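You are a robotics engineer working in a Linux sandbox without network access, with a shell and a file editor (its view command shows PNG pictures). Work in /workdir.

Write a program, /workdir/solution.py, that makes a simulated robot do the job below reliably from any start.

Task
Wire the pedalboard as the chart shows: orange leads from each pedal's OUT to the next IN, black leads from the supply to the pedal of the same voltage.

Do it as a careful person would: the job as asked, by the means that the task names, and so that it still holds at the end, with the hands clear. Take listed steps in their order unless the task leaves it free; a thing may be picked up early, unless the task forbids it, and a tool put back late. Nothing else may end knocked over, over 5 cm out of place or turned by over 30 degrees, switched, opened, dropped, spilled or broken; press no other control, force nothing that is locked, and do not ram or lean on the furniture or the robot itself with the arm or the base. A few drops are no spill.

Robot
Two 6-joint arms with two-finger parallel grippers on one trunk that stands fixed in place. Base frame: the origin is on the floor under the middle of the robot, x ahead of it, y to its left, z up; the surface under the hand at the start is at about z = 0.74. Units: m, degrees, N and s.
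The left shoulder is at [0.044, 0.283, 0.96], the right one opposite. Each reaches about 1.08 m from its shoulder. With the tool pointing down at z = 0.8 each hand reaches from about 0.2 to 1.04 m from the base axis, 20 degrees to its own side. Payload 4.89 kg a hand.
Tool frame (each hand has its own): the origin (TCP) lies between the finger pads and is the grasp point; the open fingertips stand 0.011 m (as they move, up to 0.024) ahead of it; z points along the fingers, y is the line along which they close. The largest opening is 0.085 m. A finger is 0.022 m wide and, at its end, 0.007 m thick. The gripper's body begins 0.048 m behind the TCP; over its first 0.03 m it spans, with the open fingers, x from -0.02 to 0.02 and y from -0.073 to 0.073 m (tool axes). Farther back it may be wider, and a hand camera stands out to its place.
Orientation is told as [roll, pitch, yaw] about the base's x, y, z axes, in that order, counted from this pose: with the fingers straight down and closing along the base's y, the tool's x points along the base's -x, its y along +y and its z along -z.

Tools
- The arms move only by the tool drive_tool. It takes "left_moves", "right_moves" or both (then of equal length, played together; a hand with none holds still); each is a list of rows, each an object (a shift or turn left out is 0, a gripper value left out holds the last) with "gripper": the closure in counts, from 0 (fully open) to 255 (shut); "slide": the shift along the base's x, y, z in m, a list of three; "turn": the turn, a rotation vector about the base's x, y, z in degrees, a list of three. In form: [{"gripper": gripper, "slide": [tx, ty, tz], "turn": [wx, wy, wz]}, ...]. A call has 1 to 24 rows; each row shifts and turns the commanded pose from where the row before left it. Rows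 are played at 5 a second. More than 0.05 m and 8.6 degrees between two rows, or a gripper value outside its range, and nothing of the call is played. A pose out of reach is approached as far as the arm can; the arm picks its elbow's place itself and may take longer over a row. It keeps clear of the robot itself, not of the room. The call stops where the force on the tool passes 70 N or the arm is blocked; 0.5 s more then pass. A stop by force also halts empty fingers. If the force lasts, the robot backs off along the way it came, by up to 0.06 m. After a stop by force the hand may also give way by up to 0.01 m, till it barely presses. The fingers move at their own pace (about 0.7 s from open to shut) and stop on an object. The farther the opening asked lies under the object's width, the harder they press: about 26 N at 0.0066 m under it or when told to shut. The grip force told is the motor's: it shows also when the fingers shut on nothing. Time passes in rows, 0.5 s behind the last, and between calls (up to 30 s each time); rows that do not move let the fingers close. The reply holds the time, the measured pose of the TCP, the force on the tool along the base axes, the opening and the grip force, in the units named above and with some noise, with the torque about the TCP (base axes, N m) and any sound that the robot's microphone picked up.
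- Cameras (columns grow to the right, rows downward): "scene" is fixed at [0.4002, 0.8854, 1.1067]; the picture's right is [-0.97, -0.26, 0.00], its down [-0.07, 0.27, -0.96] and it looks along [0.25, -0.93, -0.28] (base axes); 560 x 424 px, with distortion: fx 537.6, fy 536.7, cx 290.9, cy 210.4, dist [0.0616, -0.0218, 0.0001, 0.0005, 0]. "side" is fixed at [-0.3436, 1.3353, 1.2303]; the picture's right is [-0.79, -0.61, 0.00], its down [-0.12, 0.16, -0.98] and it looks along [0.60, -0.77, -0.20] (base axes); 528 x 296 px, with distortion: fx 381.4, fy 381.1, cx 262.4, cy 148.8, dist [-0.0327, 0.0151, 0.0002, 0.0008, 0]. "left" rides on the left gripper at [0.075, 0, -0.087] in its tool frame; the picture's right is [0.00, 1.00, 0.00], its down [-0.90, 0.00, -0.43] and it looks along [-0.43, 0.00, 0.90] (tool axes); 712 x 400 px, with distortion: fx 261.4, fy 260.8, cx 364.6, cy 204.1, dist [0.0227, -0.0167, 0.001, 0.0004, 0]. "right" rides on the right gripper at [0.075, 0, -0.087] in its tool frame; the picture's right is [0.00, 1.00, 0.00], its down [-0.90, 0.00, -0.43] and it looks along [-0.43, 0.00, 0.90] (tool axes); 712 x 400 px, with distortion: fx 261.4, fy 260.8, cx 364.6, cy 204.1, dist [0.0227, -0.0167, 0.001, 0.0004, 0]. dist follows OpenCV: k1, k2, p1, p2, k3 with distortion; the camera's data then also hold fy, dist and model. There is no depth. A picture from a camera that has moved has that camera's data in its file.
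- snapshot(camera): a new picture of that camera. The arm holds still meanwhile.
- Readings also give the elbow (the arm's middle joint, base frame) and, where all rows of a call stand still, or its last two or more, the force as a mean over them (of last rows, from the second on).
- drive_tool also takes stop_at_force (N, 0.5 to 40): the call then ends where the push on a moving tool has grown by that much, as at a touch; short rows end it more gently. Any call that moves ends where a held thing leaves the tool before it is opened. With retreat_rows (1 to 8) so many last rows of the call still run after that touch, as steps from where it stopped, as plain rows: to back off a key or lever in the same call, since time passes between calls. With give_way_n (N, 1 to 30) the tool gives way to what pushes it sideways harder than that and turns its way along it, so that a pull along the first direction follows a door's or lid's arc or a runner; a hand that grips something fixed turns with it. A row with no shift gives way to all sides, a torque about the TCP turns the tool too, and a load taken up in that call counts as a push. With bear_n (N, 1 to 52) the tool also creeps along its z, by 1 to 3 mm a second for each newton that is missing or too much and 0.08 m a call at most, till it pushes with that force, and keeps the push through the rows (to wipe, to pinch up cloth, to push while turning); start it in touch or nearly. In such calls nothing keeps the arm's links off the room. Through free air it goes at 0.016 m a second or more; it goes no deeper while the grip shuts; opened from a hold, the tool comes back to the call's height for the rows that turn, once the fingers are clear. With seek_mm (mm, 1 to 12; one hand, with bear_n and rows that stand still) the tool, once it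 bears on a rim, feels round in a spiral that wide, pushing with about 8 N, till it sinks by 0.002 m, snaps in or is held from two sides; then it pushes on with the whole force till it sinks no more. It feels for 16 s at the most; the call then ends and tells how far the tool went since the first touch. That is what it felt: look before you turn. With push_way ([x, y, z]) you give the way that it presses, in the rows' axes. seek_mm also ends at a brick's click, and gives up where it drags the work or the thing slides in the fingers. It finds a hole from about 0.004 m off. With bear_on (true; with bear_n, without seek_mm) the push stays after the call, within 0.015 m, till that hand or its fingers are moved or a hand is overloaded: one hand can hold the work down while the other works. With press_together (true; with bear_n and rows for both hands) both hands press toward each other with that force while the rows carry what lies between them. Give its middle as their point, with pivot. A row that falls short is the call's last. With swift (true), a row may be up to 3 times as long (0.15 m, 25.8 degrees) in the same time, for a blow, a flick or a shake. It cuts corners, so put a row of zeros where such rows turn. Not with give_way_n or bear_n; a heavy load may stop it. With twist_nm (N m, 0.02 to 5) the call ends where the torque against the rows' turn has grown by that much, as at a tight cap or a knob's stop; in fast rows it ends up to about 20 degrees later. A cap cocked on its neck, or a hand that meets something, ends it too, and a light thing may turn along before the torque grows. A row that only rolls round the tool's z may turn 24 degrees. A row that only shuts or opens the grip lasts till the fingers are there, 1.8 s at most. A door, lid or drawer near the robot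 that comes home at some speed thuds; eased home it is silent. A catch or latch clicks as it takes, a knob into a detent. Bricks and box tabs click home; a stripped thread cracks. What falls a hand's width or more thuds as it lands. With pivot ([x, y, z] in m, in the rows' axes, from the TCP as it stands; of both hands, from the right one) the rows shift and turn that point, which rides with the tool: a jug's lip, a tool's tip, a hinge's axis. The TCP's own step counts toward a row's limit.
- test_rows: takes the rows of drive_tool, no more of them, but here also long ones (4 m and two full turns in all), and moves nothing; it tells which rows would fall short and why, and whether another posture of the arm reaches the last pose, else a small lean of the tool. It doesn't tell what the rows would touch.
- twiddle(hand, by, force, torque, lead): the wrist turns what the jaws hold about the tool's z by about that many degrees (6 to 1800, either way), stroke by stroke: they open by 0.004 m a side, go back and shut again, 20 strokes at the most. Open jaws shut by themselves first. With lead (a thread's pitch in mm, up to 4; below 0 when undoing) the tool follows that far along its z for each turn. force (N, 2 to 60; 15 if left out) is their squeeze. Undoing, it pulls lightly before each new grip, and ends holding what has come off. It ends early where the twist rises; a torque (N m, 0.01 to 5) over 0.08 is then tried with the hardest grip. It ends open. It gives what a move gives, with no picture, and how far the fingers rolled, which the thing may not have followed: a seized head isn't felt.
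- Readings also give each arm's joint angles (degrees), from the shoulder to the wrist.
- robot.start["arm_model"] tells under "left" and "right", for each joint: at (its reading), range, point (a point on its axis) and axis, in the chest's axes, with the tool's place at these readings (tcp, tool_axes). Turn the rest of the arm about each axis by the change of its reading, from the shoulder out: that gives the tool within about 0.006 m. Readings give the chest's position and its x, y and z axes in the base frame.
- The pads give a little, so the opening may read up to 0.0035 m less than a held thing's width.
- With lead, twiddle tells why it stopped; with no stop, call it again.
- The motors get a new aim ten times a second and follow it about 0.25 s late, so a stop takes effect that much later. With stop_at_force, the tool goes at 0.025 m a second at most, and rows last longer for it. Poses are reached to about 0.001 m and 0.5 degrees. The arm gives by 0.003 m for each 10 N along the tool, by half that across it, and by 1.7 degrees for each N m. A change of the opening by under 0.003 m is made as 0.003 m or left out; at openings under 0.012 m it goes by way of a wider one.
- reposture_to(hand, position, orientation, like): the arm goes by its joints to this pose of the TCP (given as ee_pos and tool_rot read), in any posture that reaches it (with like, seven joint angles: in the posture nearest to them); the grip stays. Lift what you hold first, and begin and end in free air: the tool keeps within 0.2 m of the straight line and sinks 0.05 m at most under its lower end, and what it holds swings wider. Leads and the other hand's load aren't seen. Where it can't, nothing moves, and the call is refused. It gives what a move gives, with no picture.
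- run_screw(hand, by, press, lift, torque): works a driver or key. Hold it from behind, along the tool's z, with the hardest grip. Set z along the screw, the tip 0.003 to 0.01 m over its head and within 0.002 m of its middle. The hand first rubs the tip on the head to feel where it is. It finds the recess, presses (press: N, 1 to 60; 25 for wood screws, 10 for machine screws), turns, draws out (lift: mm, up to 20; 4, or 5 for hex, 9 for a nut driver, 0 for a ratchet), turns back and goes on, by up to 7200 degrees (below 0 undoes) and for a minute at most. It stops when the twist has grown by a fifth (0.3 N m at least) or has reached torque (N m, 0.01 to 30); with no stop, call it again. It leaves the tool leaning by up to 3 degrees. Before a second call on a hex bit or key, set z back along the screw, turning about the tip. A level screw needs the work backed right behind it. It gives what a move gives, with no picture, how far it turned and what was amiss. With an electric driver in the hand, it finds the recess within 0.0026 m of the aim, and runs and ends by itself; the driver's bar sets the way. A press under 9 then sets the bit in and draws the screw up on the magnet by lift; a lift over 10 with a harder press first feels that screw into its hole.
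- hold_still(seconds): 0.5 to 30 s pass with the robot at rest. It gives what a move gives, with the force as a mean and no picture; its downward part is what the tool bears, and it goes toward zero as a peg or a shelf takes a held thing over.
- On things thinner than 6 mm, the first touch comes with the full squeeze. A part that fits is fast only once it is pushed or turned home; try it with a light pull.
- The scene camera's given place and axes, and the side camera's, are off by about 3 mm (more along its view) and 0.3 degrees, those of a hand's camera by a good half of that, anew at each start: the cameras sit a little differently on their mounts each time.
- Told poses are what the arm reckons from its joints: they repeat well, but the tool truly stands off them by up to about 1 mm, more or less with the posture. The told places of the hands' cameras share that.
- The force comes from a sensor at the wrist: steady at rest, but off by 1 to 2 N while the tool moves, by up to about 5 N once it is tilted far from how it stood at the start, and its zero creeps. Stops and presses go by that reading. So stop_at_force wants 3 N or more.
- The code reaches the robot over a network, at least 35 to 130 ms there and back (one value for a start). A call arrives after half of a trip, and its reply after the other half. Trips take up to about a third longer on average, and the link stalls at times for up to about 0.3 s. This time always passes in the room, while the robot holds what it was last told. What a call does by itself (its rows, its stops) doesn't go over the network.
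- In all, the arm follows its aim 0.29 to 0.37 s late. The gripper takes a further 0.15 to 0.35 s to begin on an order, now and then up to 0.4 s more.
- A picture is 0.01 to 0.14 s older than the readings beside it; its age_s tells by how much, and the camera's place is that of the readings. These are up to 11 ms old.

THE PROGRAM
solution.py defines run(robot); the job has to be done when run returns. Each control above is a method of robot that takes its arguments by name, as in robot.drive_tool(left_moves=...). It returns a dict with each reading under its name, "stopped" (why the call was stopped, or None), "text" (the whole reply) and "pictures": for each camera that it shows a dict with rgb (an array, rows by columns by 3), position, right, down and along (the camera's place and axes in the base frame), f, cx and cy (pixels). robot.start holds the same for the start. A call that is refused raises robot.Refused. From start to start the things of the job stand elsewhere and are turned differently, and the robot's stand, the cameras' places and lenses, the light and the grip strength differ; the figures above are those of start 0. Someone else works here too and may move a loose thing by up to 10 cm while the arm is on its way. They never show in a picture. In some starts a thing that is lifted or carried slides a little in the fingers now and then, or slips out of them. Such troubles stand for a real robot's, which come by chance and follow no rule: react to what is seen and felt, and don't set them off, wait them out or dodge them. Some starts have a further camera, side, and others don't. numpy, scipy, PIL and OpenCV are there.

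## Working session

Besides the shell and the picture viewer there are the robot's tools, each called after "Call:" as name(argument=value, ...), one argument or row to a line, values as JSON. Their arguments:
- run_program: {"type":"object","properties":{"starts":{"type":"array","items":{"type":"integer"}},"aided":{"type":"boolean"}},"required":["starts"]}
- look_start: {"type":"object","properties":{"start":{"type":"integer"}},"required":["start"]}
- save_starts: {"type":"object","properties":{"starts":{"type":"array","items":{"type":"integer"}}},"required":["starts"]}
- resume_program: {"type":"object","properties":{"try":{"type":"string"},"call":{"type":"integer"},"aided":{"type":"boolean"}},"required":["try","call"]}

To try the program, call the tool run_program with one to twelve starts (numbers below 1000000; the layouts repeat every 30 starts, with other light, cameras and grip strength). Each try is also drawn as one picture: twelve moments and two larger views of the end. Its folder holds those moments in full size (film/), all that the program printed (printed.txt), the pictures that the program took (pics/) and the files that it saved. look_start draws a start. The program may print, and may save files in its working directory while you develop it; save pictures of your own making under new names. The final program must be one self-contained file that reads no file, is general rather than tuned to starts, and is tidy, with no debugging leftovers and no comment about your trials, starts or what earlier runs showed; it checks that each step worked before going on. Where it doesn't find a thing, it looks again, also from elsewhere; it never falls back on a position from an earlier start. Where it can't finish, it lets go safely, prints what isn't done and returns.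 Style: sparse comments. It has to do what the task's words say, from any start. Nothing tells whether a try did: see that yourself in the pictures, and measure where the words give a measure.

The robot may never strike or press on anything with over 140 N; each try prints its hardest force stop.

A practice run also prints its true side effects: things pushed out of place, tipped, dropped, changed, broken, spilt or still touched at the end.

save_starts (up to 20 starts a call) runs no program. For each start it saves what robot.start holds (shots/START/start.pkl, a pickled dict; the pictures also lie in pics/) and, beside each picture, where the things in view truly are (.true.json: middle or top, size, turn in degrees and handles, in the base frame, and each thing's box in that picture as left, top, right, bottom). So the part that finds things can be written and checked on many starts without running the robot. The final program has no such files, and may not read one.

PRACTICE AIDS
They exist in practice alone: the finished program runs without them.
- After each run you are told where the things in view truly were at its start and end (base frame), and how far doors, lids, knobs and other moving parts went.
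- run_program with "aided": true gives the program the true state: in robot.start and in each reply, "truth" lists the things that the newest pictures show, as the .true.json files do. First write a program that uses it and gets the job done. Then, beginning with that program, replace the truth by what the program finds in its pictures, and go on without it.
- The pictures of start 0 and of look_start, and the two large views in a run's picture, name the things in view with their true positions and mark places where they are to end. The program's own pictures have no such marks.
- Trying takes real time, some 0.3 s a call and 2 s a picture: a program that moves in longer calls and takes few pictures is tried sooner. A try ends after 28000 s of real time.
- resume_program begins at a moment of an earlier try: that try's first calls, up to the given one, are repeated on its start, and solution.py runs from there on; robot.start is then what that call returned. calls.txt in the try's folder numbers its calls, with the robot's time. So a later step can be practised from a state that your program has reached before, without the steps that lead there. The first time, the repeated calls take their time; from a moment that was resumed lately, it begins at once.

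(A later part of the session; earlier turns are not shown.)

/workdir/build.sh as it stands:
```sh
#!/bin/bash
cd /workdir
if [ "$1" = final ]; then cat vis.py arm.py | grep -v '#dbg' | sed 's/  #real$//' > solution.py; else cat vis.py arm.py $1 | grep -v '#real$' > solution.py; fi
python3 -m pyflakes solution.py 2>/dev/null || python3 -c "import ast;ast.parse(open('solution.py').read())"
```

```bash
cd /workdir && cat vis.py
```

```text
"""Wires the pedalboard: looks at the table, makes one move with one lead, and looks again, till the chart is met."""
import itertools
from collections import Counter
from dataclasses import dataclass

import cv2
import numpy as np
from scipy import ndimage
from scipy.optimize import least_squares
from scipy.spatial import cKDTree
from scipy.spatial.transform import Rotation

TABLE = 0.74
JACK_HEIGHT = 0.036
JACK_PITCH = 0.031
PEDAL_HEIGHT = 0.058
PEDALS = {'FUZZ': 0.212, 'CHORUS': 0.106, 'SUPPLY': 0.0, 'ECHO': -0.106, 'AMP': -0.206}


def heading(angle):
    return np.stack([np.cos(angle), np.sin(angle), 0 * angle], -1)


def wrap(angle):
    return (angle + np.pi) % (2 * np.pi) - np.pi


def project(pic, points):
    c = (np.asarray(points) - pic['position']) @ np.array([pic['right'], pic['down'], pic['along']]).T
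    z = np.maximum(c[..., 2], 1e-3)
    x, y = c[..., 0] / z, c[..., 1] / z
    k1, k2, p1, p2, k3 = pic['dist']
    r2 = x * x + y * y
    d = 1 + r2 * (k1 + r2 * (k2 + r2 * k3))
    u = pic['f'] * (x * d + 2 * p1 * x * y + p2 * (r2 + 2 * x * x)) + pic['cx']
    v = pic['fy'] * (y * d + p1 * (r2 + 2 * y * y) + 2 * p2 * x * y) + pic['cy']
    return np.where(r2[..., None] < 3.2, np.stack([u, v], -1), -99.0)


def rectify(pic, points):
    return cv2.remap(pic['rgb'], project(pic, points).astype('f4'), None, cv2.INTER_LINEAR).astype('f4')


def find_board(pics):
    """Rough place of the middle of the row of jack faces, from the pedals' coloured tops."""
    res = 0.004
    x, y = np.meshgrid(np.arange(0.45, 1.05, res), np.arange(-0.65, 0.65, res), indexing='ij')
    tops = np.zeros((4,) + x.shape, 'f4')
    for pic in pics:
        r, g, b = np.moveaxis(rectify(pic, np.stack([x, y, 0 * x + TABLE + PEDAL_HEIGHT], -1)) + 4, -1, 0)
        tops = np.maximum(tops, np.array([
            (g < 0.42 * r) & (b > 0.55 * g) & (r > 60), (b > 1.35 * r) & (b > 1.1 * g) & (b > 50),
            (g > 0.72 * r) & (b < 0.3 * g) & (r > 70), (g > 1.3 * r) & (g > 1.25 * b) & (g > 40)], 'f4'))
    tops = [cv2.blur(top, (24, 30)) for top in tops]
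    best = (0.0, None)
    for yaw in np.radians(np.arange(-20, 20.1)):
        total = 0
        for top, pedal in zip(tops, ('FUZZ', 'CHORUS', 'ECHO', 'AMP')):
            step = PEDALS[pedal] / res
            shift = np.array([[1, 0, step * np.cos(yaw)], [0, 1, -step * np.sin(yaw)]])
            total = total + cv2.warpAffine(top, shift, top.shape[::-1], flags=cv2.WARP_INVERSE_MAP + 1)
        i = np.unravel_index(total.argmax(), total.shape)
        if total[i] > best[0]:
            best = (total[i], np.array([x[i] - 0.05 * np.cos(yaw), y[i] - 0.05 * np.sin(yaw), yaw]))
    return best


def jack_offset(pedal, slot):
    return PEDALS[pedal] + slot * JACK_PITCH


PLAIN_JACKS = np.array([jack_offset(pedal, slot) for pedal in ('FUZZ', 'CHORUS', 'ECHO') for slot in (1, 0, -1)]
                       + [jack_offset('AMP', 0)])


def disc(diameter):
    return cv2.getStructuringElement(cv2.MORPH_ELLIPSE, (diameter, diameter))


def at_board(pose, offset, front=0.0, height=JACK_HEIGHT):
    """Points told by their offset along the board and distance before its jacks; pose is (x, y, yaw)."""
    x, y, yaw = pose
    cos, sin = np.cos(yaw), np.sin(yaw)
    coordinates = x - offset * sin - front * cos, y + offset * cos - front * sin, TABLE + height
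    return np.stack(np.broadcast_arrays(*coordinates), -1)


def dark_spots(pic, pose, middle=0.0, span=0.3):
    """Offsets and heights of the round dark spots on the pedals' faces."""
    res = 0.0004
    offset, height = np.meshgrid(middle + np.arange(-span, span, res), np.arange(0.01, 0.062, res))
    value = rectify(pic, at_board(pose, offset, 0, height)).max(-1) + 8
    ground = cv2.morphologyEx(cv2.GaussianBlur(value, (0, 0), 1.5), cv2.MORPH_CLOSE, disc(37))
    dark = cv2.GaussianBlur(1 - value / ground, (0, 0), 6)
    spots = (dark == cv2.dilate(dark, disc(21))) & (dark > 0.25)
    return offset[spots], height[spots]


def fit_board(pics, rough):
    """Pose of the board from the jacks in pictures of its faces, and how many jacks agree with it."""
    def spots(pic, pose):
        offset, height = dark_spots(pic, pose)
        return cKDTree(np.vstack([project(pic, at_board(pose, offset, 0, height)), [1e3, 1e3]]))

    def misses(trees, pose, height):
        return np.concatenate([tree.query(project(pic, at_board(pose, PLAIN_JACKS, 0, height)))[0]
                               for pic, tree in zip(pics, trees)], -1)

    steps = np.meshgrid(np.linspace(-0.024, 0.024, 25), np.linspace(-0.016, 0.016, 17), np.linspace(-0.07, 0.07, 21))
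    poses = np.reshape(steps, (3, -1)) + rough[:, None]
    trees = [spots(pic, rough) for pic in pics]
    pose = poses[:, (np.minimum(misses(trees, poses[:, :, None], JACK_HEIGHT), 8) ** 2).sum(1).argmin()]
    trees = [spots(pic, pose) for pic in pics]
    fit = np.append(pose, JACK_HEIGHT)
    for limit in (8, 5, 3):
        near = misses(trees, fit[:3], fit[3]) < limit
        if near.sum() >= 5:
            fit = least_squares(lambda p: misses(trees, p[:3], p[3])[near], fit, loss='soft_l1', x_scale=1e-3).x
    return fit[:3], int((misses(trees, fit[:3], fit[3]) < 2.5).sum())


def board_print(pics, pose, margin=0):
    """The pattern on the pedals' tops, 1 mm a cell, the left half from the first picture, the right from the second."""
    halves = []
    for pic, cells in zip(pics[::-1], (np.arange(-245 - margin, 5), np.arange(5, 255 + margin))):
        offset, front = np.meshgrid(cells / 1000, np.arange(-85 - margin, margin) / 1000)
        shade = np.log(rectify(pic, at_board(pose, offset, front, PEDAL_HEIGHT)).mean(-1) + 20)
        halves.append(cv2.GaussianBlur(shade, (0, 0), 1.5) - cv2.GaussianBlur(shade, (0, 0), 8))
    return np.hstack(halves)


def search_board(pattern, pics, pose):
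    """Roughly the pose, within 0.11 m and 20 degrees of this one, at which the board's tops show the pattern."""
    margin, matches = 110, []
    for yaw in pose[2] + np.radians(np.arange(-20, 20.1, 0.8)):
        turned = np.append(pose[:2], yaw)
        _, likeness, _, cell = cv2.minMaxLoc(
            cv2.matchTemplate(board_print(pics, turned, margin), pattern, cv2.TM_CCOEFF_NORMED))
        matches.append((likeness, np.append(at_board(turned, *(np.array(cell) - margin) / 1000)[:2], yaw)))
    return max(matches, key=lambda match: match[0])[1]


def track_board(pattern, pics, pose):
    """The pose near this one at which the board's tops show the pattern, and how alike they then are."""
    steps = np.diag([0.001, 0.001, 0.004])
    for _ in range(8):
        seen = board_print(pics, pose)
        slopes = np.array([(board_print(pics, pose + step) - board_print(pics, pose - step)).ravel() / 2
                           for step in steps])
        change = np.linalg.lstsq(slopes.T, (pattern - seen).ravel(), rcond=None)[0]
        pose = pose + change @ steps
        if np.abs(change).max() < 0.1:
            break
    return pose, np.corrcoef(pattern.ravel(), seen.ravel())[0, 1]


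def edge_place(profile):
    slope = ndimage.gaussian_filter1d(profile, 1.0, order=1)
    i = slope[1:-1].argmax() + 1
    a, b, c = slope[i - 1:i + 2]
    return i + 0.5 * (a - c) / min(a - 2 * b + c, -1e-6)


def finger_marks(pic):
    """Inner edges and ends of the wide open fingers, in focal lengths; nan where no bare wood lies behind."""
    x, y = np.meshgrid(np.arange(-15, 16) / 260, np.arange(-15, 16) / 260)

    def patch(u, v, side):
        rays = (side * (u - x))[..., None] * pic['right'] + (v + y)[..., None] * pic['down'] + pic['along']
        rgb = rectify(pic, pic['position'] + rays)
        return rgb[..., 0] - rgb[..., 2], rgb[..., 0]

    marks = []
    for side in (-1, 1):
        warm, red = (a[7:24].mean(0) for a in patch(0.351, 0.275, side))
        i = edge_place(warm)
        inner = 0.351 - (i - 15) / 260
        bare = warm[-4:].min() > 0.4 * red[-4:].max()
        warm, red = (a[::-1, 10:21].mean(1) for a in patch(inner + 0.052, 0.15, side))
        end = 0.15 - (edge_place(warm) - 15) / 260
        marks += [side * inner if bare else np.nan, end if warm[-4:].min() > 0.4 * red[-4:].max() else np.nan]
    return marks


def mount_error(marks):
    """Where a hand camera sits against its told place, along its right, down and view axes."""
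    left, left_end, right, right_end = marks
    depth = 0.0852 / (right - left)
    forward = 0.1233 - depth
    return np.array([-depth * (left + right) / 2, 0.01663 - (0.115 - forward) * (left_end + right_end) / 2, forward])


def ramp(x, low, high):
    return np.clip((x - low) / (high - low), 0, 1)


def box_corners(pose, offsets, fronts, heights):
    return at_board(pose, *np.transpose(list(itertools.product(offsets, fronts, heights))))


def wood_features(rgb, valid):
    """Orange, black, metal and wood, each from 0 to 1, judged against the surrounding table top."""
    r, g, b = np.moveaxis(cv2.GaussianBlur(rgb, (0, 0), 0.6) + 3, -1, 0)
    wood = valid & (r > 1.7 * b) & (g > 0.55 * r)
    if wood.sum() < 500:
        return np.zeros((4,) + valid.shape, 'f4')
    green, blue = np.median((g / r)[wood]), np.median((b / r)[wood])
    ground = cv2.morphologyEx(cv2.blur(np.where(valid, r, 0), (3, 3)), cv2.MORPH_CLOSE, np.ones((33, 33), 'u1'))
    level = r / np.maximum(ground, 1)
    orange = ramp(1 - g / r / green, 0.08, 0.33) * ramp(level, 0.35, 0.55)
    black = ramp(1 - level, 0.3, 0.65)
    metal = ramp(b / r / blue, 1.25, 1.9) * ramp(level, 0.25, 0.45)
    return np.array([orange, black, metal, wood]) * valid


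class TableView:
    """The table top as seen from straight above, 1 mm a cell, pieced together from hand-camera pictures."""
    RES = 0.001

    def __init__(self, pics, low, high, hidden=(), height=0.006):
        self.low, self.level = np.array(low[:2]), TABLE + height
        x, y = np.meshgrid(np.arange(low[0], high[0], self.RES), np.arange(low[1], high[1], self.RES), indexing='ij')
        points = np.stack([x, y, 0 * x + self.level], -1)
        maps = np.zeros((4,) + x.shape, 'f4')
        self.rgb = np.zeros(x.shape + (3,), 'f4')  #dbg
        nearest = np.full(x.shape, np.inf)
        for pic in pics:
            clear = np.zeros(pic['rgb'].shape[:2], 'u1')
            clear[2:int(pic['cy'] + 0.065 * pic['fy']), 2:-2] = 1
            uv = project(pic, points).astype('f4')
            valid = cv2.remap(clear, uv, None, cv2.INTER_NEAREST)
            eye = pic['position']
            for corners in hidden:
                shadow = eye + (corners - eye) * ((eye[2] - self.level) / (eye[2] - corners[:, 2:]))
                cells = np.round((shadow[:, 1::-1] - self.low[::-1]) / self.RES).astype('i4')
                cv2.fillConvexPoly(valid, cv2.convexHull(cells), 0)
            distance = np.where(valid, np.linalg.norm(points - eye, axis=-1), np.inf)
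            better = distance < nearest
            rgb = cv2.remap(pic['rgb'], uv, None, cv2.INTER_LINEAR).astype('f4')
            maps[:, better] = wood_features(rgb, valid > 0)[:, better]
            self.rgb[better] = rgb[better]  #dbg
            nearest = np.minimum(nearest, distance)
        self.maps, self.wood = maps[:3], maps[3]
        self.seen = np.isfinite(nearest)
        self.eyes = np.array([pic['position'] for pic in pics])

    def at(self, image, points, outside=0.0):
        cells = (points[..., :2] - self.low) / self.RES
        return ndimage.map_coordinates(image, [cells[..., 0], cells[..., 1]], order=1, cval=outside)

    def apparent(self, point):
        """Where a point above the table shows in this view."""
        eye = self.eyes[np.linalg.norm(self.eyes - point, axis=1).argmin()]
        return (eye + (point - eye) * (eye[2] - self.level) / (eye[2] - point[2]))[:2]

    def room(self, without=(), level=0.45):
        """Each cell's distance from anything on the table, leaving out strokes given as (points, half width)."""
        busy = (self.maps.max(0) > level).astype('u1')
        for points, half in without:
            cells = np.round((np.asarray(points) - self.low) / self.RES).astype('i4')[:, ::-1]
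            cv2.polylines(busy, [cells], False, 0, int(2 * half / self.RES))
        busy = cv2.morphologyEx(busy, cv2.MORPH_OPEN, np.ones((2, 2), 'u1'))
        table = cv2.morphologyEx(self.wood, cv2.MORPH_CLOSE, np.ones((35, 35), 'u1')) > 0
        return ndimage.distance_transform_edt((busy == 0) & self.seen & table) * self.RES


ORANGE, BLACK, METAL = range(3)
WARMTH, TINT, LIGHT = range(3)


@dataclass(frozen=True)
class Kind:
    """A sort of lead. Lengths run along the plug from the middle of its body."""
    name: str
    colour: int
    radius: float
    shoulder: float
    pin: float
    tail: float
    cable: float
    pattern: tuple
    edges: tuple


# A pattern lists areas as (feature, weight, from, to along the plug, from, to beside its axis) in mm.
# Edges are those of a held plug's tail, body and tip, as (signal, sign, along, above, beside) in mm.
PATCH = Kind('orange', ORANGE, 0.007, 0.016, 0.030, 0.026, 0.335, (
    (ORANGE, 1.0, -14, 14, 0, 5), (ORANGE, -0.5, -12, 12, 9, 13), (ORANGE, -0.2, 18, 24, 0, 5),
    (ORANGE, -0.2, -24, -18, 0, 5), (BLACK, 0.25, -23, -18, 0, 2), (METAL, 0.25, 20, 42, 0, 1.5)), (
    (WARMTH, -1, -26, 2.5, 0), (WARMTH, 1, -15.8, 3.5, 0), (TINT, -1, 15.85, 6.7, 0), (TINT, 1, 45.1, 2.3, 0)))
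POWER = Kind('black', BLACK, 0.006, 0.014, 0.0095, 0.023, 0.345, (
    (BLACK, 1.0, -11, 12, 1.5, 5.5), (METAL, 0.25, -9, 7, 1.5, 5.5), (BLACK, -0.5, -12, 12, 8, 12),
    (BLACK, -0.4, 16, 24, 0, 4), (BLACK, 0.25, -28, -15, 0, 1), (BLACK, -0.2, -28, -17, 6, 9),
    (METAL, 0.3, 16, 22, 0, 1.5)), (
    (LIGHT, -1, -22.4, 0, 2.3), (LIGHT, -1, -11.1, 6, 0), (LIGHT, 1, 14, 5.7, 0), (TINT, 1, 22.8, 2, 0)))


@dataclass(eq=False)
class Plug:
    kind: Kind
    place: np.ndarray
    yaw: float
    score: float = 1.3
    jack: float = None

    def outline(self):
        kind = self.kind
        return [(self.point(np.array([-kind.tail + 0.008, kind.shoulder - 0.004])), kind.radius + 0.005),
                (self.point(np.array([-kind.tail - 0.008, kind.shoulder + kind.pin])), 0.007)]

    def distance(self, places):
        return cKDTree(self.point(self.kind.shoulder * np.linspace(-1, 1, 15))).query(places)[0]

    def point(self, along, beside=0.0):
        return (self.place + np.multiply.outer(along, heading(self.yaw)[:2])
                + np.multiply.outer(beside, heading(self.yaw + np.pi / 2)[:2]))


def plug_scores(view, kind, poses):
    ahead = heading(poses[:, 2])[:, None, :2]
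    side = ahead[..., ::-1] * [-1, 1]
    total = 0
    for feature, weight, back, front, inner, outer in kind.pattern:
        beside = np.linspace(inner, outer, 3)
        s, t = np.reshape(np.meshgrid(np.linspace(back, front, 7), np.r_[beside, -beside]), (2, -1, 1)) / 1000
        total = total + weight * view.at(view.maps[feature], poses[:, None, :2] + s * ahead + t * side).mean(1)
    return total


def refine_plugs(view, kind, poses):
    nudges = np.reshape(np.meshgrid(*[(-1, 0, 1)] * 3), (3, -1)).T * [0.002, 0.002, 0.07]
    for scale in (1, 1, 1, 0.5, 0.5, 0.25, 0.25):
        scores = plug_scores(view, kind, (poses[:, None] + scale * nudges).reshape(-1, 3)).reshape(len(poses), -1)
        poses = poses + scale * nudges[scores.argmax(1)]
    return [Plug(kind, pose[:2], wrap(pose[2]), score) for pose, score in zip(poses, scores.max(1))]


def find_plugs(view, kind):
    thick = cv2.GaussianBlur(view.maps[kind.colour], (0, 0), 4)
    peaks = np.argwhere((thick == cv2.dilate(thick, disc(13))) & (thick > 0.55))
    steps = np.linspace(-0.018, 0.018, 13)
    around = np.reshape(np.meshgrid(steps, steps, np.arange(30) * np.pi / 15), (3, -1)).T
    found = []
    for peak in peaks[np.argsort(-thick[tuple(peaks.T)])][:60]:
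        poses = around + np.append(view.low + peak * view.RES, 0)
        poses = poses[view.at(thick, poses) > 0.5]
        # Two plugs side by side show as one blob, so several fits are followed up.
        found += refine_plugs(view, kind, poses[np.argsort(-plug_scores(view, kind, poses))[:12]])
    plugs = []
    for plug in sorted(found, key=lambda p: -p.score):
        if plug.score > 0.8 and all(other.distance(plug.place) > 0.009 for other in plugs):
            plugs.append(plug)
    return plugs


def crowded(view, plug):
    """Whether something lies where the fingers would come down beside a plug."""
    return bool(view.at(view.room(plug.outline(), 0.6), plug.point(np.array([-0.008, 0, 0.008]))).min() < 0.02)


def read_grip(pic, tcp, forward, down, kind, drop):
    """How a plug sits in the fingers: its middle's distance before and under the TCP, and its nose's tilt upward."""
    res = 0.0004
    along = np.arange(-0.06, 0.1, res)

    def signals(beside):
        lanes = np.outer([-1, 1], beside).reshape(-1, 1, 1) / 1000
        r, _, b = (rectify(pic, tcp + drop * down + along[:, None] * forward + lanes * pic['right']).mean(0) + 4).T
        return ndimage.gaussian_filter1d([r - b, (r - b) / (r + b), np.log(r + b)], 1)

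    profiles = np.array([sign * signals(beside + np.array([-0.5, 0, 0.5, 1]))[signal]
                         for signal, sign, _, _, beside in kind.edges])
    contrast = np.ptp(profiles, axis=1, keepdims=True)
    # What shows beside the pin too is background, not its tip.
    profiles[-1] -= signals([4.2, 4.6, 5])[TINT]
    profiles /= contrast
    eye = (pic['position'] - tcp) @ np.transpose([forward, down])
    ahead, above = np.array(kind.edges)[:, 2:4].T / 1000

    def shown(slide, depth, tilt):
        x = slide + ahead * np.cos(tilt) - above * np.sin(tilt)
        z = depth - ahead * np.sin(tilt) - above * np.cos(tilt)
        return eye[0] + (x - eye[0]) * (drop - eye[1]) / (z - eye[1])

    slide, tilt = np.reshape(np.meshgrid(np.linspace(-0.012, 0.012, 49), np.linspace(-0.3, 0.3, 31)), (2, -1, 1))
    cells = np.round((shown(slide, drop - kind.shoulder * abs(tilt), tilt) - along[0]) / res).astype(int)
    fit = sum(ndimage.gaussian_filter1d(profile, 3, order=1)[i] for profile, i in zip(profiles, cells.T))
    edges = np.array([along[i - 7] + res * edge_place(profile[i - 7:i + 8])
                      for profile, i in zip(profiles, cells[fit.argmax()])])
    rise, tilt = np.reshape(np.meshgrid(np.linspace(-0.008, 0.012, 101), np.linspace(-0.3, 0.3, 121)), (2, -1, 1))
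    base = shown(0, drop - rise, tilt)
    gain = shown(1, drop - rise, tilt) - base
    slide = ((edges - base) / gain)[:, 1:3].mean(1, keepdims=True)
    miss = base + slide * gain - edges
    resting = kind.shoulder * abs(np.sin(tilt))
    doubts = np.column_stack([miss[:, ::3] / 0.0005, (rise - resting) / 0.0008, tilt / 0.04])
    best = (((miss[:, 1:3] / 0.0002) ** 2).sum(1) + 2 * np.log1p(doubts ** 2).sum(1)).argmin()
    return slide[best, 0], drop - rise[best, 0], tilt[best, 0]


def find_cable(view, kind, place, yaw):
    """Place and heading of the stretch of cable near this one, or None."""
    aside, turn = np.reshape(np.meshgrid(np.linspace(-0.012, 0.012, 25), np.linspace(-0.5, 0.5, 21)), (2, -1))
    places = place + aside[:, None] * heading(yaw + np.pi / 2)[:2]
    lines = places[:, None] + np.linspace(-0.014, 0.014, 9)[:, None] * heading(yaw + turn)[:, None, :2]
    cover = view.at(cv2.GaussianBlur(view.maps[kind.colour], (0, 0), 1.2), lines).mean(1)
    best = (cover - 15 * abs(aside)).argmax()
    return (places[best], yaw + turn[best]) if cover[best] > 0.3 else None


def trace(view, start, ends):
    """Follows a plug's cable by beam search; gives (cost, path) to each of the ends, then the cable's first part."""
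    kind, step = start.kind, 0.005
    own = ramp(cv2.GaussianBlur(view.maps[kind.colour], (0, 0), 1.2), 0.05, 0.55)
    covered = np.maximum(cv2.GaussianBlur(view.maps[1 - kind.colour], (0, 0), 1.2), ~view.seen)
    miss = 1 - np.maximum(own, 0.6 * covered)
    bends = np.array([0, 0.1, -0.1, 0.22, -0.22, 0.36, -0.36, 0.55, -0.55])
    paths = start.point(np.full(5, -kind.tail), np.linspace(-0.004, 0.004, 5))[:, None]
    yaws, costs = np.full(5, start.yaw + np.pi), np.zeros(5)
    best = [(np.inf, None)] * len(ends)
    for count in range(1, int(1.15 * kind.cable / step)):
        yaw = (yaws[:, None] + bends).ravel()
        parent = np.repeat(np.arange(len(yaws)), len(bends))
        move = step * heading(yaw)[:, :2]
        head = paths[parent, -1] + move
        cost = (costs[:, None] + 2.5 * bends ** 2).ravel()
        cost += (view.at(miss, head, 0.5) + view.at(miss, head - move / 2, 0.5)) / 2
        order = np.argsort(cost)
        cell = np.round(np.column_stack([head / 0.002, wrap(yaw) / 0.2])).astype('i8') @ [1 << 24, 1 << 12, 1]
        keep = order[np.sort(np.unique(cell[order], return_index=True)[1])[:400]]
        paths = np.concatenate([paths[parent[keep]], head[keep, None]], 1)
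        yaws, costs = yaw[keep], cost[keep]
        if count * step < 0.7 * kind.cable:
            first_part = paths[0]
        for i, end in enumerate(ends):
            gap = np.linalg.norm(paths[:, -1] - end.point(-kind.tail), axis=1)
            total = (costs + gap / 0.003 + 2 * wrap(yaws - end.yaw) ** 2
                     + ((count * step + gap - kind.cable) / 0.025) ** 2)
            if total.min() < best[i][0]:
                best[i] = (total.min(), paths[total.argmin()])
    return best + [first_part]


@dataclass(eq=False)
class Lead:
    ends: list
    cable: np.ndarray

    def other(self, plug):
        return next((end for end in self.ends if end is not plug), None)

    def cable_from(self, plug):
        return self.cable if plug is self.ends[0] else self.cable[::-1]

    def crossed(self):
        line = np.vstack([self.ends[0].point(np.linspace(0.02, -0.02, 9)), self.cable,
                          self.ends[-1].point(np.linspace(-0.02, 0.02, 9))])
        return any(j - i > 15 for i, j in cKDTree(line).query_pairs(0.005))


def pair_up(view, plugs, count, before):
    """The likeliest leads among these plugs, by their cables and by the pairs that were seen before."""
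    traces = [trace(view, plug, plugs) for plug in plugs]
    options = {}
    for i, j in itertools.combinations(range(len(plugs)), 2):
        a, b = (i, j) if traces[i][j][0] < traces[j][i][0] else (j, i)
        cost, cable = traces[a][b]
        ends = [plugs[a], plugs[b]]
        stayed = max((sum(any(np.linalg.norm(end.place - old.place) < 0.015 for old in lead.ends) for end in ends)
                      for lead in before), default=0)
        apart = np.linalg.norm(ends[0].place - ends[1].place)
        cost = min(cost, 45 + 50 * apart) - 25 * (stayed == 2) + 100 * (apart > 0.42)
        options[i, j] = (cost, Lead(ends, cable))
    for i, plug in enumerate(plugs):
        options[i, i] = (75, Lead([plug], traces[i][-1]))

    def best(left, wanted):
        if not wanted or not left:
            return 150 * wanted + 1000 * sum(plugs[i].jack is not None for i in left), []
        i = left[0]
        cost, leads = best(left[1:], wanted)
        choices = [(cost + 1000 * (plugs[i].jack is not None), leads)]
        for j in left:
            cost, leads = best([k for k in left if k not in (i, j)], wanted - 1)
            own, lead = options[i, j]
            doubt = sum(80 * max(1.15 - end.score, 0) for end in lead.ends)
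            choices.append((cost + own + doubt, leads + [lead]))
        return min(choices, key=lambda choice: choice[0])

    return best(list(range(len(plugs))), count)[1]
```

```bash
cd /workdir && cat -n runs/037_start931/log.txt | cut -c1-260; ls runs/037_start931; head -5 runs/037_start931/calls.txt
```

```text
     1	[ 0.6384 -0.1473 -0.0282] [ 0.6377 -0.1489 -0.024 ] (18, 17) [[0.0004, 0.0003, 0.0028], [-0.0015, -0.001, 0.0001]]
     2	
     3	park l@36,22,106 c0.0 -> [36. 33.]
     4	park r@-3,18,125 c0.0 -> [-3. 33.]
     5	park r@-17,20,104 c0.3 -> [-17.  33.]
     6	park r@2,15,88 c0.0 -> [ 3. 33.]
     7	park r@-18,14,73 c0.0 -> [-11.  33.]
     8	spread crossed l@37,-4,129 c0.0 pinch [28. -1.] F1
     9	spread l@35,11,19 c0.0
    10	first 0.137 [33. 11.] l@32,27,-80 c0.3 grip -2.1,2.6,-8.9 hole [[-0.0, -0.8]] BLOCKED 14:-5 17:4 18:13 18:21 21:23 F [-23.   2.   2.] at [-0.5 -0.8] grip -2.4,2.6,-9.7 hole [[0.4, -0.8]] BLOCKED 3:1 2:2 3:6 4:5 5:3 9:2 12:4 16:4 18:14 19:20 21:23 F [-23
    11	first 0.181 [ 8. 14.] l@31,8,112 c0.0 grip 1.1,0.2,-0.3 hole [[0.4, -0.8]] in 19:-1 29:9 max 16 F [-2.3 -1.3 -1.7] at [-0.7 -0.2]
    12	second 0.137 r@13,14,-46 c0.0 grip -0.9,0.2,0.3 hole [[0.8, -0.0]] in 19:-1 31:13 max 18 F [-6.7  1.8 -0.1] at [-0.  -0.4]
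    13	spread r@11,9,87 c0.0
    14	first -0.075 [ 8. 10.] r@-1,15,-34 c0.0 grip -1.6,0.4,0.3 hole [[0.8, -0.8]] in 19:-2 29:9 max 17 F [-3.1  0.6 -1.5] at [0.2 0. ]
    15	second 0.075 r@6,10,49 c0.0 grip -0.5,0.2,0.0 hole [[0.4, -0.4]] in 19:-2 29:10 max 12 F [-2.8  1.5 -1.8] at [ 0.6 -0.5]
    16	spread r@-9,23,100 c0.3
    17	first -0.137 [-21.  15.] r@-14,11,-11 c0.0 grip -1.2,0.6,-2.0 hole [[0.4, -1.2]] in 18:-2 29:13 max 17 F [-4.6  1.9 -2.2] at [ 0.2 -0.4]
    18	second -0.206 r@-24,15,-49 c0.0 grip -1.0,0.2,0.0 hole [[0.8, -1.2]] in 18:-2 28:10 max 10 F [-3.3  0.8 -0.8] at [0.4 0. ]
    19	first -0.106 [-17.  36.] r@-12,34,139 c0.0 grip 1.2,0.0,0.3 hole [[0.8, -0.4]] in 3:-1 9:6 max 11 F [-3.7  1.8 -1.5] at [ 0.3 -0.6]
    20	second 0.000 l@-15,35,-178 c0.0 z119 w0.0 SETBACK the fingers missed the plug
    21	second 0.000 l@-15,35,-178 c0.7 z117 w0.0 SETBACK the fingers missed the plug
    22	second 0.000 l@-15,31,-174 c1.1 cable0.04 w1.7 -> [ 3. 24.]
    23	second 0.000 l@1,26,-175 c0.0 grip -0.3,0.0,-0.6 hole [] in 3:-1 8:6 max 10 F [-5.2 -0.5 -1.5] at [-0.2 -0.7]
    24	first -0.031 [-2. 34.] r@3,33,121 c0.0 grip 1.7,0.0,0.0 hole [] in 3:-1 9:5 max 11 F [-3.8  4.2 -1.2] at [ 0.9 -0.6]
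    25	second 0.106 r@-2,34,141 c0.0 grip 0.9,0.0,0.0 hole [[0.4, -0.8]] in 5:0 8:6 max 8 F [-4.1  0.7  0.6] at [ 0.3 -0.7]
    26	first 0.212 [36. 33.] l@36,27,68 c0.0 grip 2.0,0.0,0.0 hole [[-0.0, -0.8]] in 4:-0 9:9 max 9 F [-7.   1.4  0.7] at [-0.4 -0.8]
    27	second 0.031 r@32,27,143 c0.0 grip 0.6,0.2,0.3 hole [] in 3:-0 9:6 max 10 F [-4.6  4.4 -2.1] at [ 0.9 -1. ]
calls.txt
film
film.png
log.txt
pics
printed.txt
solution.py
1 2.1 s drive_tool
2 2.3 s snapshot
3 2.4 s snapshot
4 4.8 s drive_tool
5 4.9 s snapshot
```

```bash
cd /workdir && cat -n runs/037_start790/log.txt | cut -c1-260; cat -n runs/037_start779/log.txt | cut -c1-260; cat tmp/callof.py; cat dbg.py
```

```text
     1	[ 0.6334  0.0017 -0.0409] [ 6.331e-01  4.000e-04 -3.810e-02] (18, 17) [[-0.0001, -0.0011, 0.0008], [0.0001, 0.0014, 0.0027]]
     2	
     3	park l@5,22,122 c0.0 -> [ 6. 33.]
     4	park l@34,21,63 c0.0 -> [35. 33.]
     5	park l@8,19,80 c0.0 -> [13. 33.]
     6	park r@-21,19,86 c0.0 -> [-20.  33.]
     7	park l@33,17,47 c0.0 -> [33. 29.]
     8	park r@-21,15,56 c0.0 -> [-20.  29.]
     9	shift l@11,9,102 c0.0
    10	spread l@37,6,100 c0.0 pinch [19.  1.] F1board [ 1.2  1.  -2.3] 0.99
    11	
    12	spread l@32,16,26 c0.7
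    13	stage l@35,11,-7 c0.0 -> [24. 13.]
    14	stage l@45,22,35 c0.0 -> [20. 13.]
    15	first 0.137 [21. 16.] l@21,10,87 c0.0 grip -2.2,0.0,0.0 hole [[-0.0, -0.4]] in 11:1 29:10 max 13 F [-5.9 -2.  -1. ] at [-0.9 -0.5]
    16	second 0.181 l@24,17,16 c0.0 grip -0.5,0.0,0.0 hole [[0.4, -0.8]] in 19:-1 30:15 max 15 F [-5.7 -1.3 -0.3] at [-0.9 -0.1]
    17	spread l@-4,12,-3 c0.0
    18	spread crossed l@2,13,-55 c0.0
    19	first -0.075 [14. 12.] l@7,10,11 c0.0 grip -1.1,2.0,-7.4 hole [[-0.0, -0.0]] in 12:-1 31:14 max 19 F [-10.8  -0.9  -0.7] at [-1.  -0.9]
    20	second 0.075 l@11,12,72 c0.3 z3 grip -2.0,1.8,-6.6 hole [[-0.0, -0.8]] in 19:-2 31:12 max 18 F [-6.7 -0.6 -1.3] at [-0.7 -0.3]
    21	spread r@-20,9,84 c0.0
    22	first -0.206 [-14.  11.] r@-25,20,-59 c0.0 grip -0.6,0.6,-0.6 hole [[0.4, -1.2]] in 18:-1 28:9 max 15 F [-2.8  0.5 -1.8] at [-0.2 -0.8]
    23	second -0.137 r@-12,7,30 c0.0 grip -1.8,0.0,0.0 hole [[0.4, -1.2]] in 18:-2 30:14 max 14 F [-7.9 -0.1  1. ] at [-0.2  0. ]
    24	first -0.106 [-20.  33.] r@-20,29,85 c0.0 grip 0.9,-0.2,-0.6 hole [[0.4, -0.8]] in 4:-0 9:9 max 12 F [-7.  -0.9 -1.4] at [-0.  -0.7]
    25	second 0.000 r@-19,34,168 c0.0 grip -0.5,0.0,0.3 hole [] in 0:1 9:9 max 12 F [-4.9 -0.6  0.2] at [ 0.2 -1.1]
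    26	first -0.031 [ 9. 37.] l@12,33,96 c0.0 grip 1.8,0.0,0.3 hole [] in 1:1 10:10 max 12 F [-6.  -1.  -1.5] at [-1. -1.]
    27	second 0.106 r@8,35,149 c0.0 grip -1.3,-0.2,0.0 hole [[0.4, -1.2]] in 4:-1 9:7 max 11 F [-4.3 -1.5  0. ] at [-0.1 -0.9]
    28	first 0.212 [35. 34.] l@31,27,62 c0.0 grip 1.0,0.0,0.0 hole [[-0.4, -0.0]] in 5:1 10:11 max 11 F [-7.6 -0.5  0.2] at [-0.5 -1.1]
    29	second 0.031 l@35,33,135 c0.0 z27 w0.0 SETBACK the fingers missed the plug
    30	second 0.031 l@35,33,135 c0.7 z25 w0.0 SETBACK the fingers missed the plug
    31	second 0.031 l@32,30,135 c1.1 cable0.04 w2.3 -> [10. 26.]
    32	second 0.031 l@17,31,101 c0.0 grip 0.7,0.0,0.0 hole [] in 4:-2 10:8 max 10 F [-4.2 -3.3 -2. ] at [-0.9 -1.2]
     1	[ 0.6281 -0.0709  0.0092] [ 0.6272 -0.0711  0.0086] (19, 16) [[0.0018, -0.0009, -0.002], [0.001, -0.0008, -0.0008]]
     2	
     3	park r@-16,21,94 c0.0 -> [-16.  33.]
     4	park r@-4,20,99 c0.0 -> [-4. 33.]
     5	park l@34,19,104 c0.0 -> [34. 33.]
     6	park r@-15,19,70 c0.0 -> [-10.  34.]
     7	park l@35,16,67 c0.0 -> [35. 29.]
     8	park r@-2,16,83 c0.0 -> [-1. 30.]
     9	spread l@37,2,114 c0.0 pinch [28. -7.] F1board [ 14.5   5.8 -14.9] 0.99
    10	
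    11	first 0.137 [33. 14.] l@28,17,-4 c0.0 grip -0.5,0.4,0.0 hole [[-0.4, -0.8]] in 18:-2 29:9 max 13 F [-4.9 -0.5 -1.2] at [-0.2 -0.2]
    12	second 0.181 l@32,13,77 c0.0 grip -0.2,0.4,1.1 hole [[-0.4, -0.8]] in 18:-2 30:14 max 14 F [-5.9 -1.  -0.4] at [-0.3 -0.3]
    13	spread l@6,9,93 c0.0
    14	first -0.075 [ 8. 11.] r@-3,18,-50 c0.0 grip -0.9,0.0,0.3 hole [[-0.8, -0.4]] in 18:-1 31:11 max 17 F [-6.4 -0.4 -0.5] at [ 0.1 -0.6]
    15	second 0.075 l@6,10,49 c0.0 grip -1.2,0.0,0.3 hole [[-0.4, -1.2]] in 13:-3 29:12 max 12 F [-6.6 -1.1 -0.4] at [-0.4  0. ]
    16	spread r@-18,9,98 c0.0
    17	first -0.206 [-14.  11.] r@-25,19,-50 c0.0 grip -0.5,0.0,0.3 hole [[-1.2, -0.0]] in 16:-3 33:12 max 14 F [-8.3  0.6 -0.2] at [-0.1 -0.8]board [ 1.3 -0.6  1.4] 0.99
    18	
    19	second -0.137 r@-14,11,30 c1.1 cable0.05 w3.1 -> [-14.  17.]
    20	second -0.137 r@-10,15,71 c0.0 grip -1.1,0.0,0.0 hole [[-0.8, -0.4]] in 19:-2 30:10 max 17 F [-5.8  0.1 -1. ] at [-0.2 -0.5]
    21	park r@-17,37,69 c1.1 cable0.04 w2.8 -> [-1. 34.]
    22	first -0.106 [-11.  33.] r@2,33,59 c0.0 grip 1.4,0.0,-0.3 hole [[-1.2, -0.0]] in 5:-0 10:8 max 12 F [-5.   2.7 -0.3] at [ 0.1 -0.9]
    23	second 0.000 r@-13,30,-67 c0.0 grip 2.3,0.2,-1.4 hole [] in 3:-1 9:8 max 12 F [-5.  -0.6 -0.6] at [-0.9 -0.9]
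    24	first -0.031 [-6. 34.] r@-3,31,114 c0.0 grip 2.7,0.0,0.0 hole [] in 3:-1 10:7 max 11 F [-3.5  0.2 -1.5] at [-1.  -0.9] HOOKED [ 0.623 -0.096  0.872]UNSEATED 0.0
    25	
    26	second 0.000 SETBACK the free plug was not seen
    27	second 0.000 SETBACK there is no place to take the lead by
    28	second 0.000 r@-0,8,93 c2.5 cable0.21 -> [-11.  26.]
    29	second 0.000 r@-12,25,141 c0.0 grip 0.7,-0.2,0.0 hole [] in -0:2 9:10 max 10 F [-6.9 -2.1 -1.1] at [-0.9 -1.2]
    30	second 0.106 r@-6,34,157 c0.0 grip 1.1,-0.2,0.0 hole [[-0.8, -1.2]] in 0:1 9:8 max 12 F [-6.8  0.6 -1.1] at [ 0.  -0.6]
    31	first 0.212 [32. 36.] l@33,32,96 c0.0 grip 2.1,0.2,0.0 hole [[-0.4, -0.8]] in 3:-0 9:9 max 12 F [-6.  -0.9 -2. ] at [-0.3 -0.4]
    32	second 0.031 l@32,35,149 c0.0 grip 3.0,0.2,0.9 hole [] in 4:-2 9:6 max 10 F [-5.7 -1.1 -1.3] at [-1.  -0.5]
import sys,glob
# call number of a picture
run,pic=sys.argv[1],int(sys.argv[2])
nums=sorted(int(f.split('/')[-1].split('_')[0]) for f in glob.glob(f'/workdir/runs/{run}/pics/*.png'))
nums=[n for n in nums if n>0]
snaps=[l.split() for l in open(f'/workdir/runs/{run}/calls.txt') if 'snapshot' in l]
print(len(nums),len(snaps),snaps[nums.index(pic)])


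import builtins
_LOG = []
def print(*a, end='\n'):
    text = ' '.join(str(x) for x in a if not (isinstance(x, str) and x == '')) + end
    with open('log.txt', 'a') as f:
        f.write(text)
    if text.startswith('Not done'):
        builtins.print(text, end='')
```

```bash
cd /workdir && cat > exp9.py <<'EOF'
import numpy as np
def run(robot):
    p0 = np.array(robot.start['left_ee_pos'])
    out = open('reach.txt', 'w')
    for x in (0.26, 0.29, 0.32, 0.35, 0.38):
        for y in (-0.4, -0.29, -0.2, -0.1, 0.0, 0.1, 0.2, 0.283, 0.365, 0.45):
            for turn in (0, 90, -90, 140, -140):
                straight = np.degrees(np.arctan2(y - 0.283, x - 0.044))
                yaw = straight + turn
                rows = [{'slide': (np.array([x, y, 0.87]) - p0).tolist(), 'turn': [0, 0, yaw / 2]}, {'turn': [0, 0, yaw / 2]},
                        {'slide': [0, 0, -0.06]}, {'slide': [0, 0, -0.044]}]
                try:
                    r = robot.test_rows(left_moves=rows)
                    text = r['text'] if isinstance(r, dict) else str(r)
                except robot.Refused as e:
                    text = 'REFUSED ' + str(e)
                out.write(f'{x} {y} {turn} | {text!r}\n'); out.flush()
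EOF
cp exp9.py solution.py
```

```text
(no output)
```

Call:
run_program(
  starts=[931],
  aided=true,
)

```text
start 931: the program ran to its end; ended at 32 s after 250 calls; force stops 0; side effects: none; picture: runs/038_start931/film.png
truly, at the start (base frame, m): patch lead middle [0.685, 0.163, 0.744]; patch plug middle [0.682, 0.226, 0.747], turned 52.0 degrees; patch plug middle [0.715, 0.252, 0.747], turned 43.0 degrees; patch lead middle [0.566, -0.146, 0.743]; patch plug middle [0.554, -0.028, 0.747], turned 3.0 degrees; patch plug middle [0.596, -0.031, 0.747], turned 139.0 degrees; patch lead middle [0.572, -0.389, 0.743]; patch plug middle [0.554, -0.272, 0.747], turned 6.0 degrees; patch plug middle [0.596, -0.273, 0.747], turned 142.0 degrees; power lead middle [0.438, 0.113, 0.743]; power plug middle [0.39, 0.21, 0.746], turned 42.0 degrees; power plug middle [0.431, 0.221, 0.746], turned 21.0 degrees; power lead middle [0.531, -0.249, 0.743]; power plug middle [0.453, -0.173, 0.746], turned 51.0 degrees; power plug middle [0.488, -0.149, 0.746], turned 40.0 degrees; power lead middle [0.477, -0.421, 0.743]
truly, at the end (base frame, m): patch lead middle [0.685, 0.163, 0.744]; patch plug middle [0.682, 0.226, 0.747], turned 52.0 degrees; patch plug middle [0.715, 0.252, 0.747], turned 43.0 degrees; patch lead middle [0.566, -0.146, 0.743]; patch plug middle [0.554, -0.028, 0.747], turned 3.0 degrees; patch plug middle [0.596, -0.031, 0.747], turned 139.0 degrees; patch lead middle [0.572, -0.389, 0.743]; patch plug middle [0.554, -0.272, 0.747], turned 6.0 degrees; patch plug middle [0.596, -0.273, 0.747], turned 142.0 degrees; power lead middle [0.438, 0.113, 0.743]; power plug middle [0.39, 0.21, 0.746], turned 42.0 degrees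; power plug middle [0.431, 0.221, 0.746], turned 21.0 degrees; power lead middle [0.531, -0.249, 0.743]; power plug middle [0.453, -0.173, 0.746], turned 51.0 degrees; power plug middle [0.488, -0.149, 0.746], turned 40.0 degrees; power lead middle [0.477, -0.421, 0.743]
```

```bash
cd /workdir && ./build.sh final && head -8 runs/038_start931/reach.txt | cut -c1-400; cut -d'|' -f2 runs/038_start931/reach.txt | sed 's/[0-9.]\+/N/g' | sort | uniq -c | sort -rn | cut -c1-500
```

```text
0.26 -0.4 0 | 'left hand would fall short: row 3, 4 (row 3: the arm would meet the other arm; short by 0.034 m and 0.0 degrees; no clear posture reaches the last pose from here; it does with the tool turned by [-5.0, 14.0, 0.0] degrees about the base axes)'
0.26 -0.4 90 | 'left hand would fall short: row 3, 4 (row 3: the arm would meet the other arm; short by 0.034 m and 0.0 degrees; no clear posture reaches the last pose from here; it does with the tool turned by [-13.0, 7.0, 0.0] degrees about the base axes)'
0.26 -0.4 -90 | 'left hand would fall short: row 3, 4 (row 3: the arm would meet the other arm; short by 0.033 m and 0.0 degrees; no clear posture reaches the last pose from here; it does with the tool turned by [-13.0, 7.0, 0.0] degrees about the base axes)'
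0.26 -0.4 140 | 'left hand would fall short: row 3, 4 (row 3: the arm would meet the other arm; short by 0.033 m and 0.0 degrees; no clear posture reaches the last pose from here; it does with the tool turned by [-14.0, 6.0, 0.0] degrees about the base axes)'
0.26 -0.4 -140 | 'left hand would fall short: row 3, 4 (row 3: the arm would meet the other arm; short by 0.033 m and 0.0 degrees; no clear posture reaches the last pose from here; it does with the tool turned by [-13.0, 8.0, 0.0] degrees about the base axes)'
0.26 -0.29 0 | 'left hand would fall short: row 1, 2, 3 (row 1: the arm would meet the other arm; short by 0.009 m and 1.0 degrees; another posture of the arm reaches the last pose)'
0.26 -0.29 90 | 'left hand would fall short: row 1, 2, 3, 4 (row 1: the arm would meet the other arm; short by 0.057 m and 1.0 degrees; another posture of the arm reaches the last pose)'
0.26 -0.29 -90 | 'left hand would fall short: row 1, 2, 3 (row 1: the arm would meet the other arm; short by 0.012 m and 2.0 degrees; another posture of the arm reaches the last pose)'
    197  'every row is in reach'
     13  "left hand would fall short: row N, N (row N: the arm would meet the robot's body; short by N m and N degrees; another posture of the arm reaches the last pose)"
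      8  "left hand would fall short: row N, N, N, N (row N: the arm would meet the robot's body; short by N m and N degrees; another posture of the arm reaches the last pose)"
      6  "left hand would fall short: row N (row N: the arm would meet the robot's body; short by N m and N degrees; no clear posture reaches the last pose from here; it does with the tool turned by [N, -N, N] degrees about the base axes)"
      5  'left hand would fall short: row N, N (row N: the arm would meet the other arm; short by N m and N degrees; no clear posture reaches the last pose from here; it does with the tool turned by [-N, N, N] degrees about the base axes)'
      4  'left hand would fall short: row N, N, N (row N: the arm would meet the other arm; short by N m and N degrees; another posture of the arm reaches the last pose)'
      4  "left hand would fall short: row N (row N: the arm would meet the robot's body; short by N m and N degrees; no clear posture reaches the last pose from here; it does with the tool turned by [N, N, N] degrees about the base axes)"
      3  'left hand would fall short: row N, N (row N: the arm would meet the other arm; short by N m and N degrees; another posture of the arm reaches the last pose)'
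      3  "left hand would fall short: row N (row N: the arm would meet the robot's body; short by N m and N degrees; no clear posture reaches the last pose from here; it does with the tool turned by [-N, N, N] degrees about the base axes)"
      2  "left hand would fall short: row N, N, N (row N: the arm would meet the robot's body; short by N m and N degrees; another posture of the arm reaches the last pose)"
      2  "left hand would fall short: row N (row N: the arm would meet the robot's body; short by N m and N degrees; no clear posture reaches the last pose from here; it does with the tool turned by [-N, -N, N] degrees about the base axes)"
      1  'left hand would fall short: row N, N, N, N (row N: the arm would meet the other arm; short by N m and N degrees; another posture of the arm reaches the last pose)'
      1  "left hand would fall short: row N, N (row N: the arm would meet the robot's body; short by N m and N degrees; no clear posture reaches the last pose from here; it does with the tool turned by [-N, N, N] degrees about the base axes)"
      1  "left hand would fall short: row N, N (row N: the arm would meet the robot's body; short by N m and N degrees; no clear posture reaches the last pose from here; it does with the tool turned by [-N, -N, N] degrees about the base axes)"
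```

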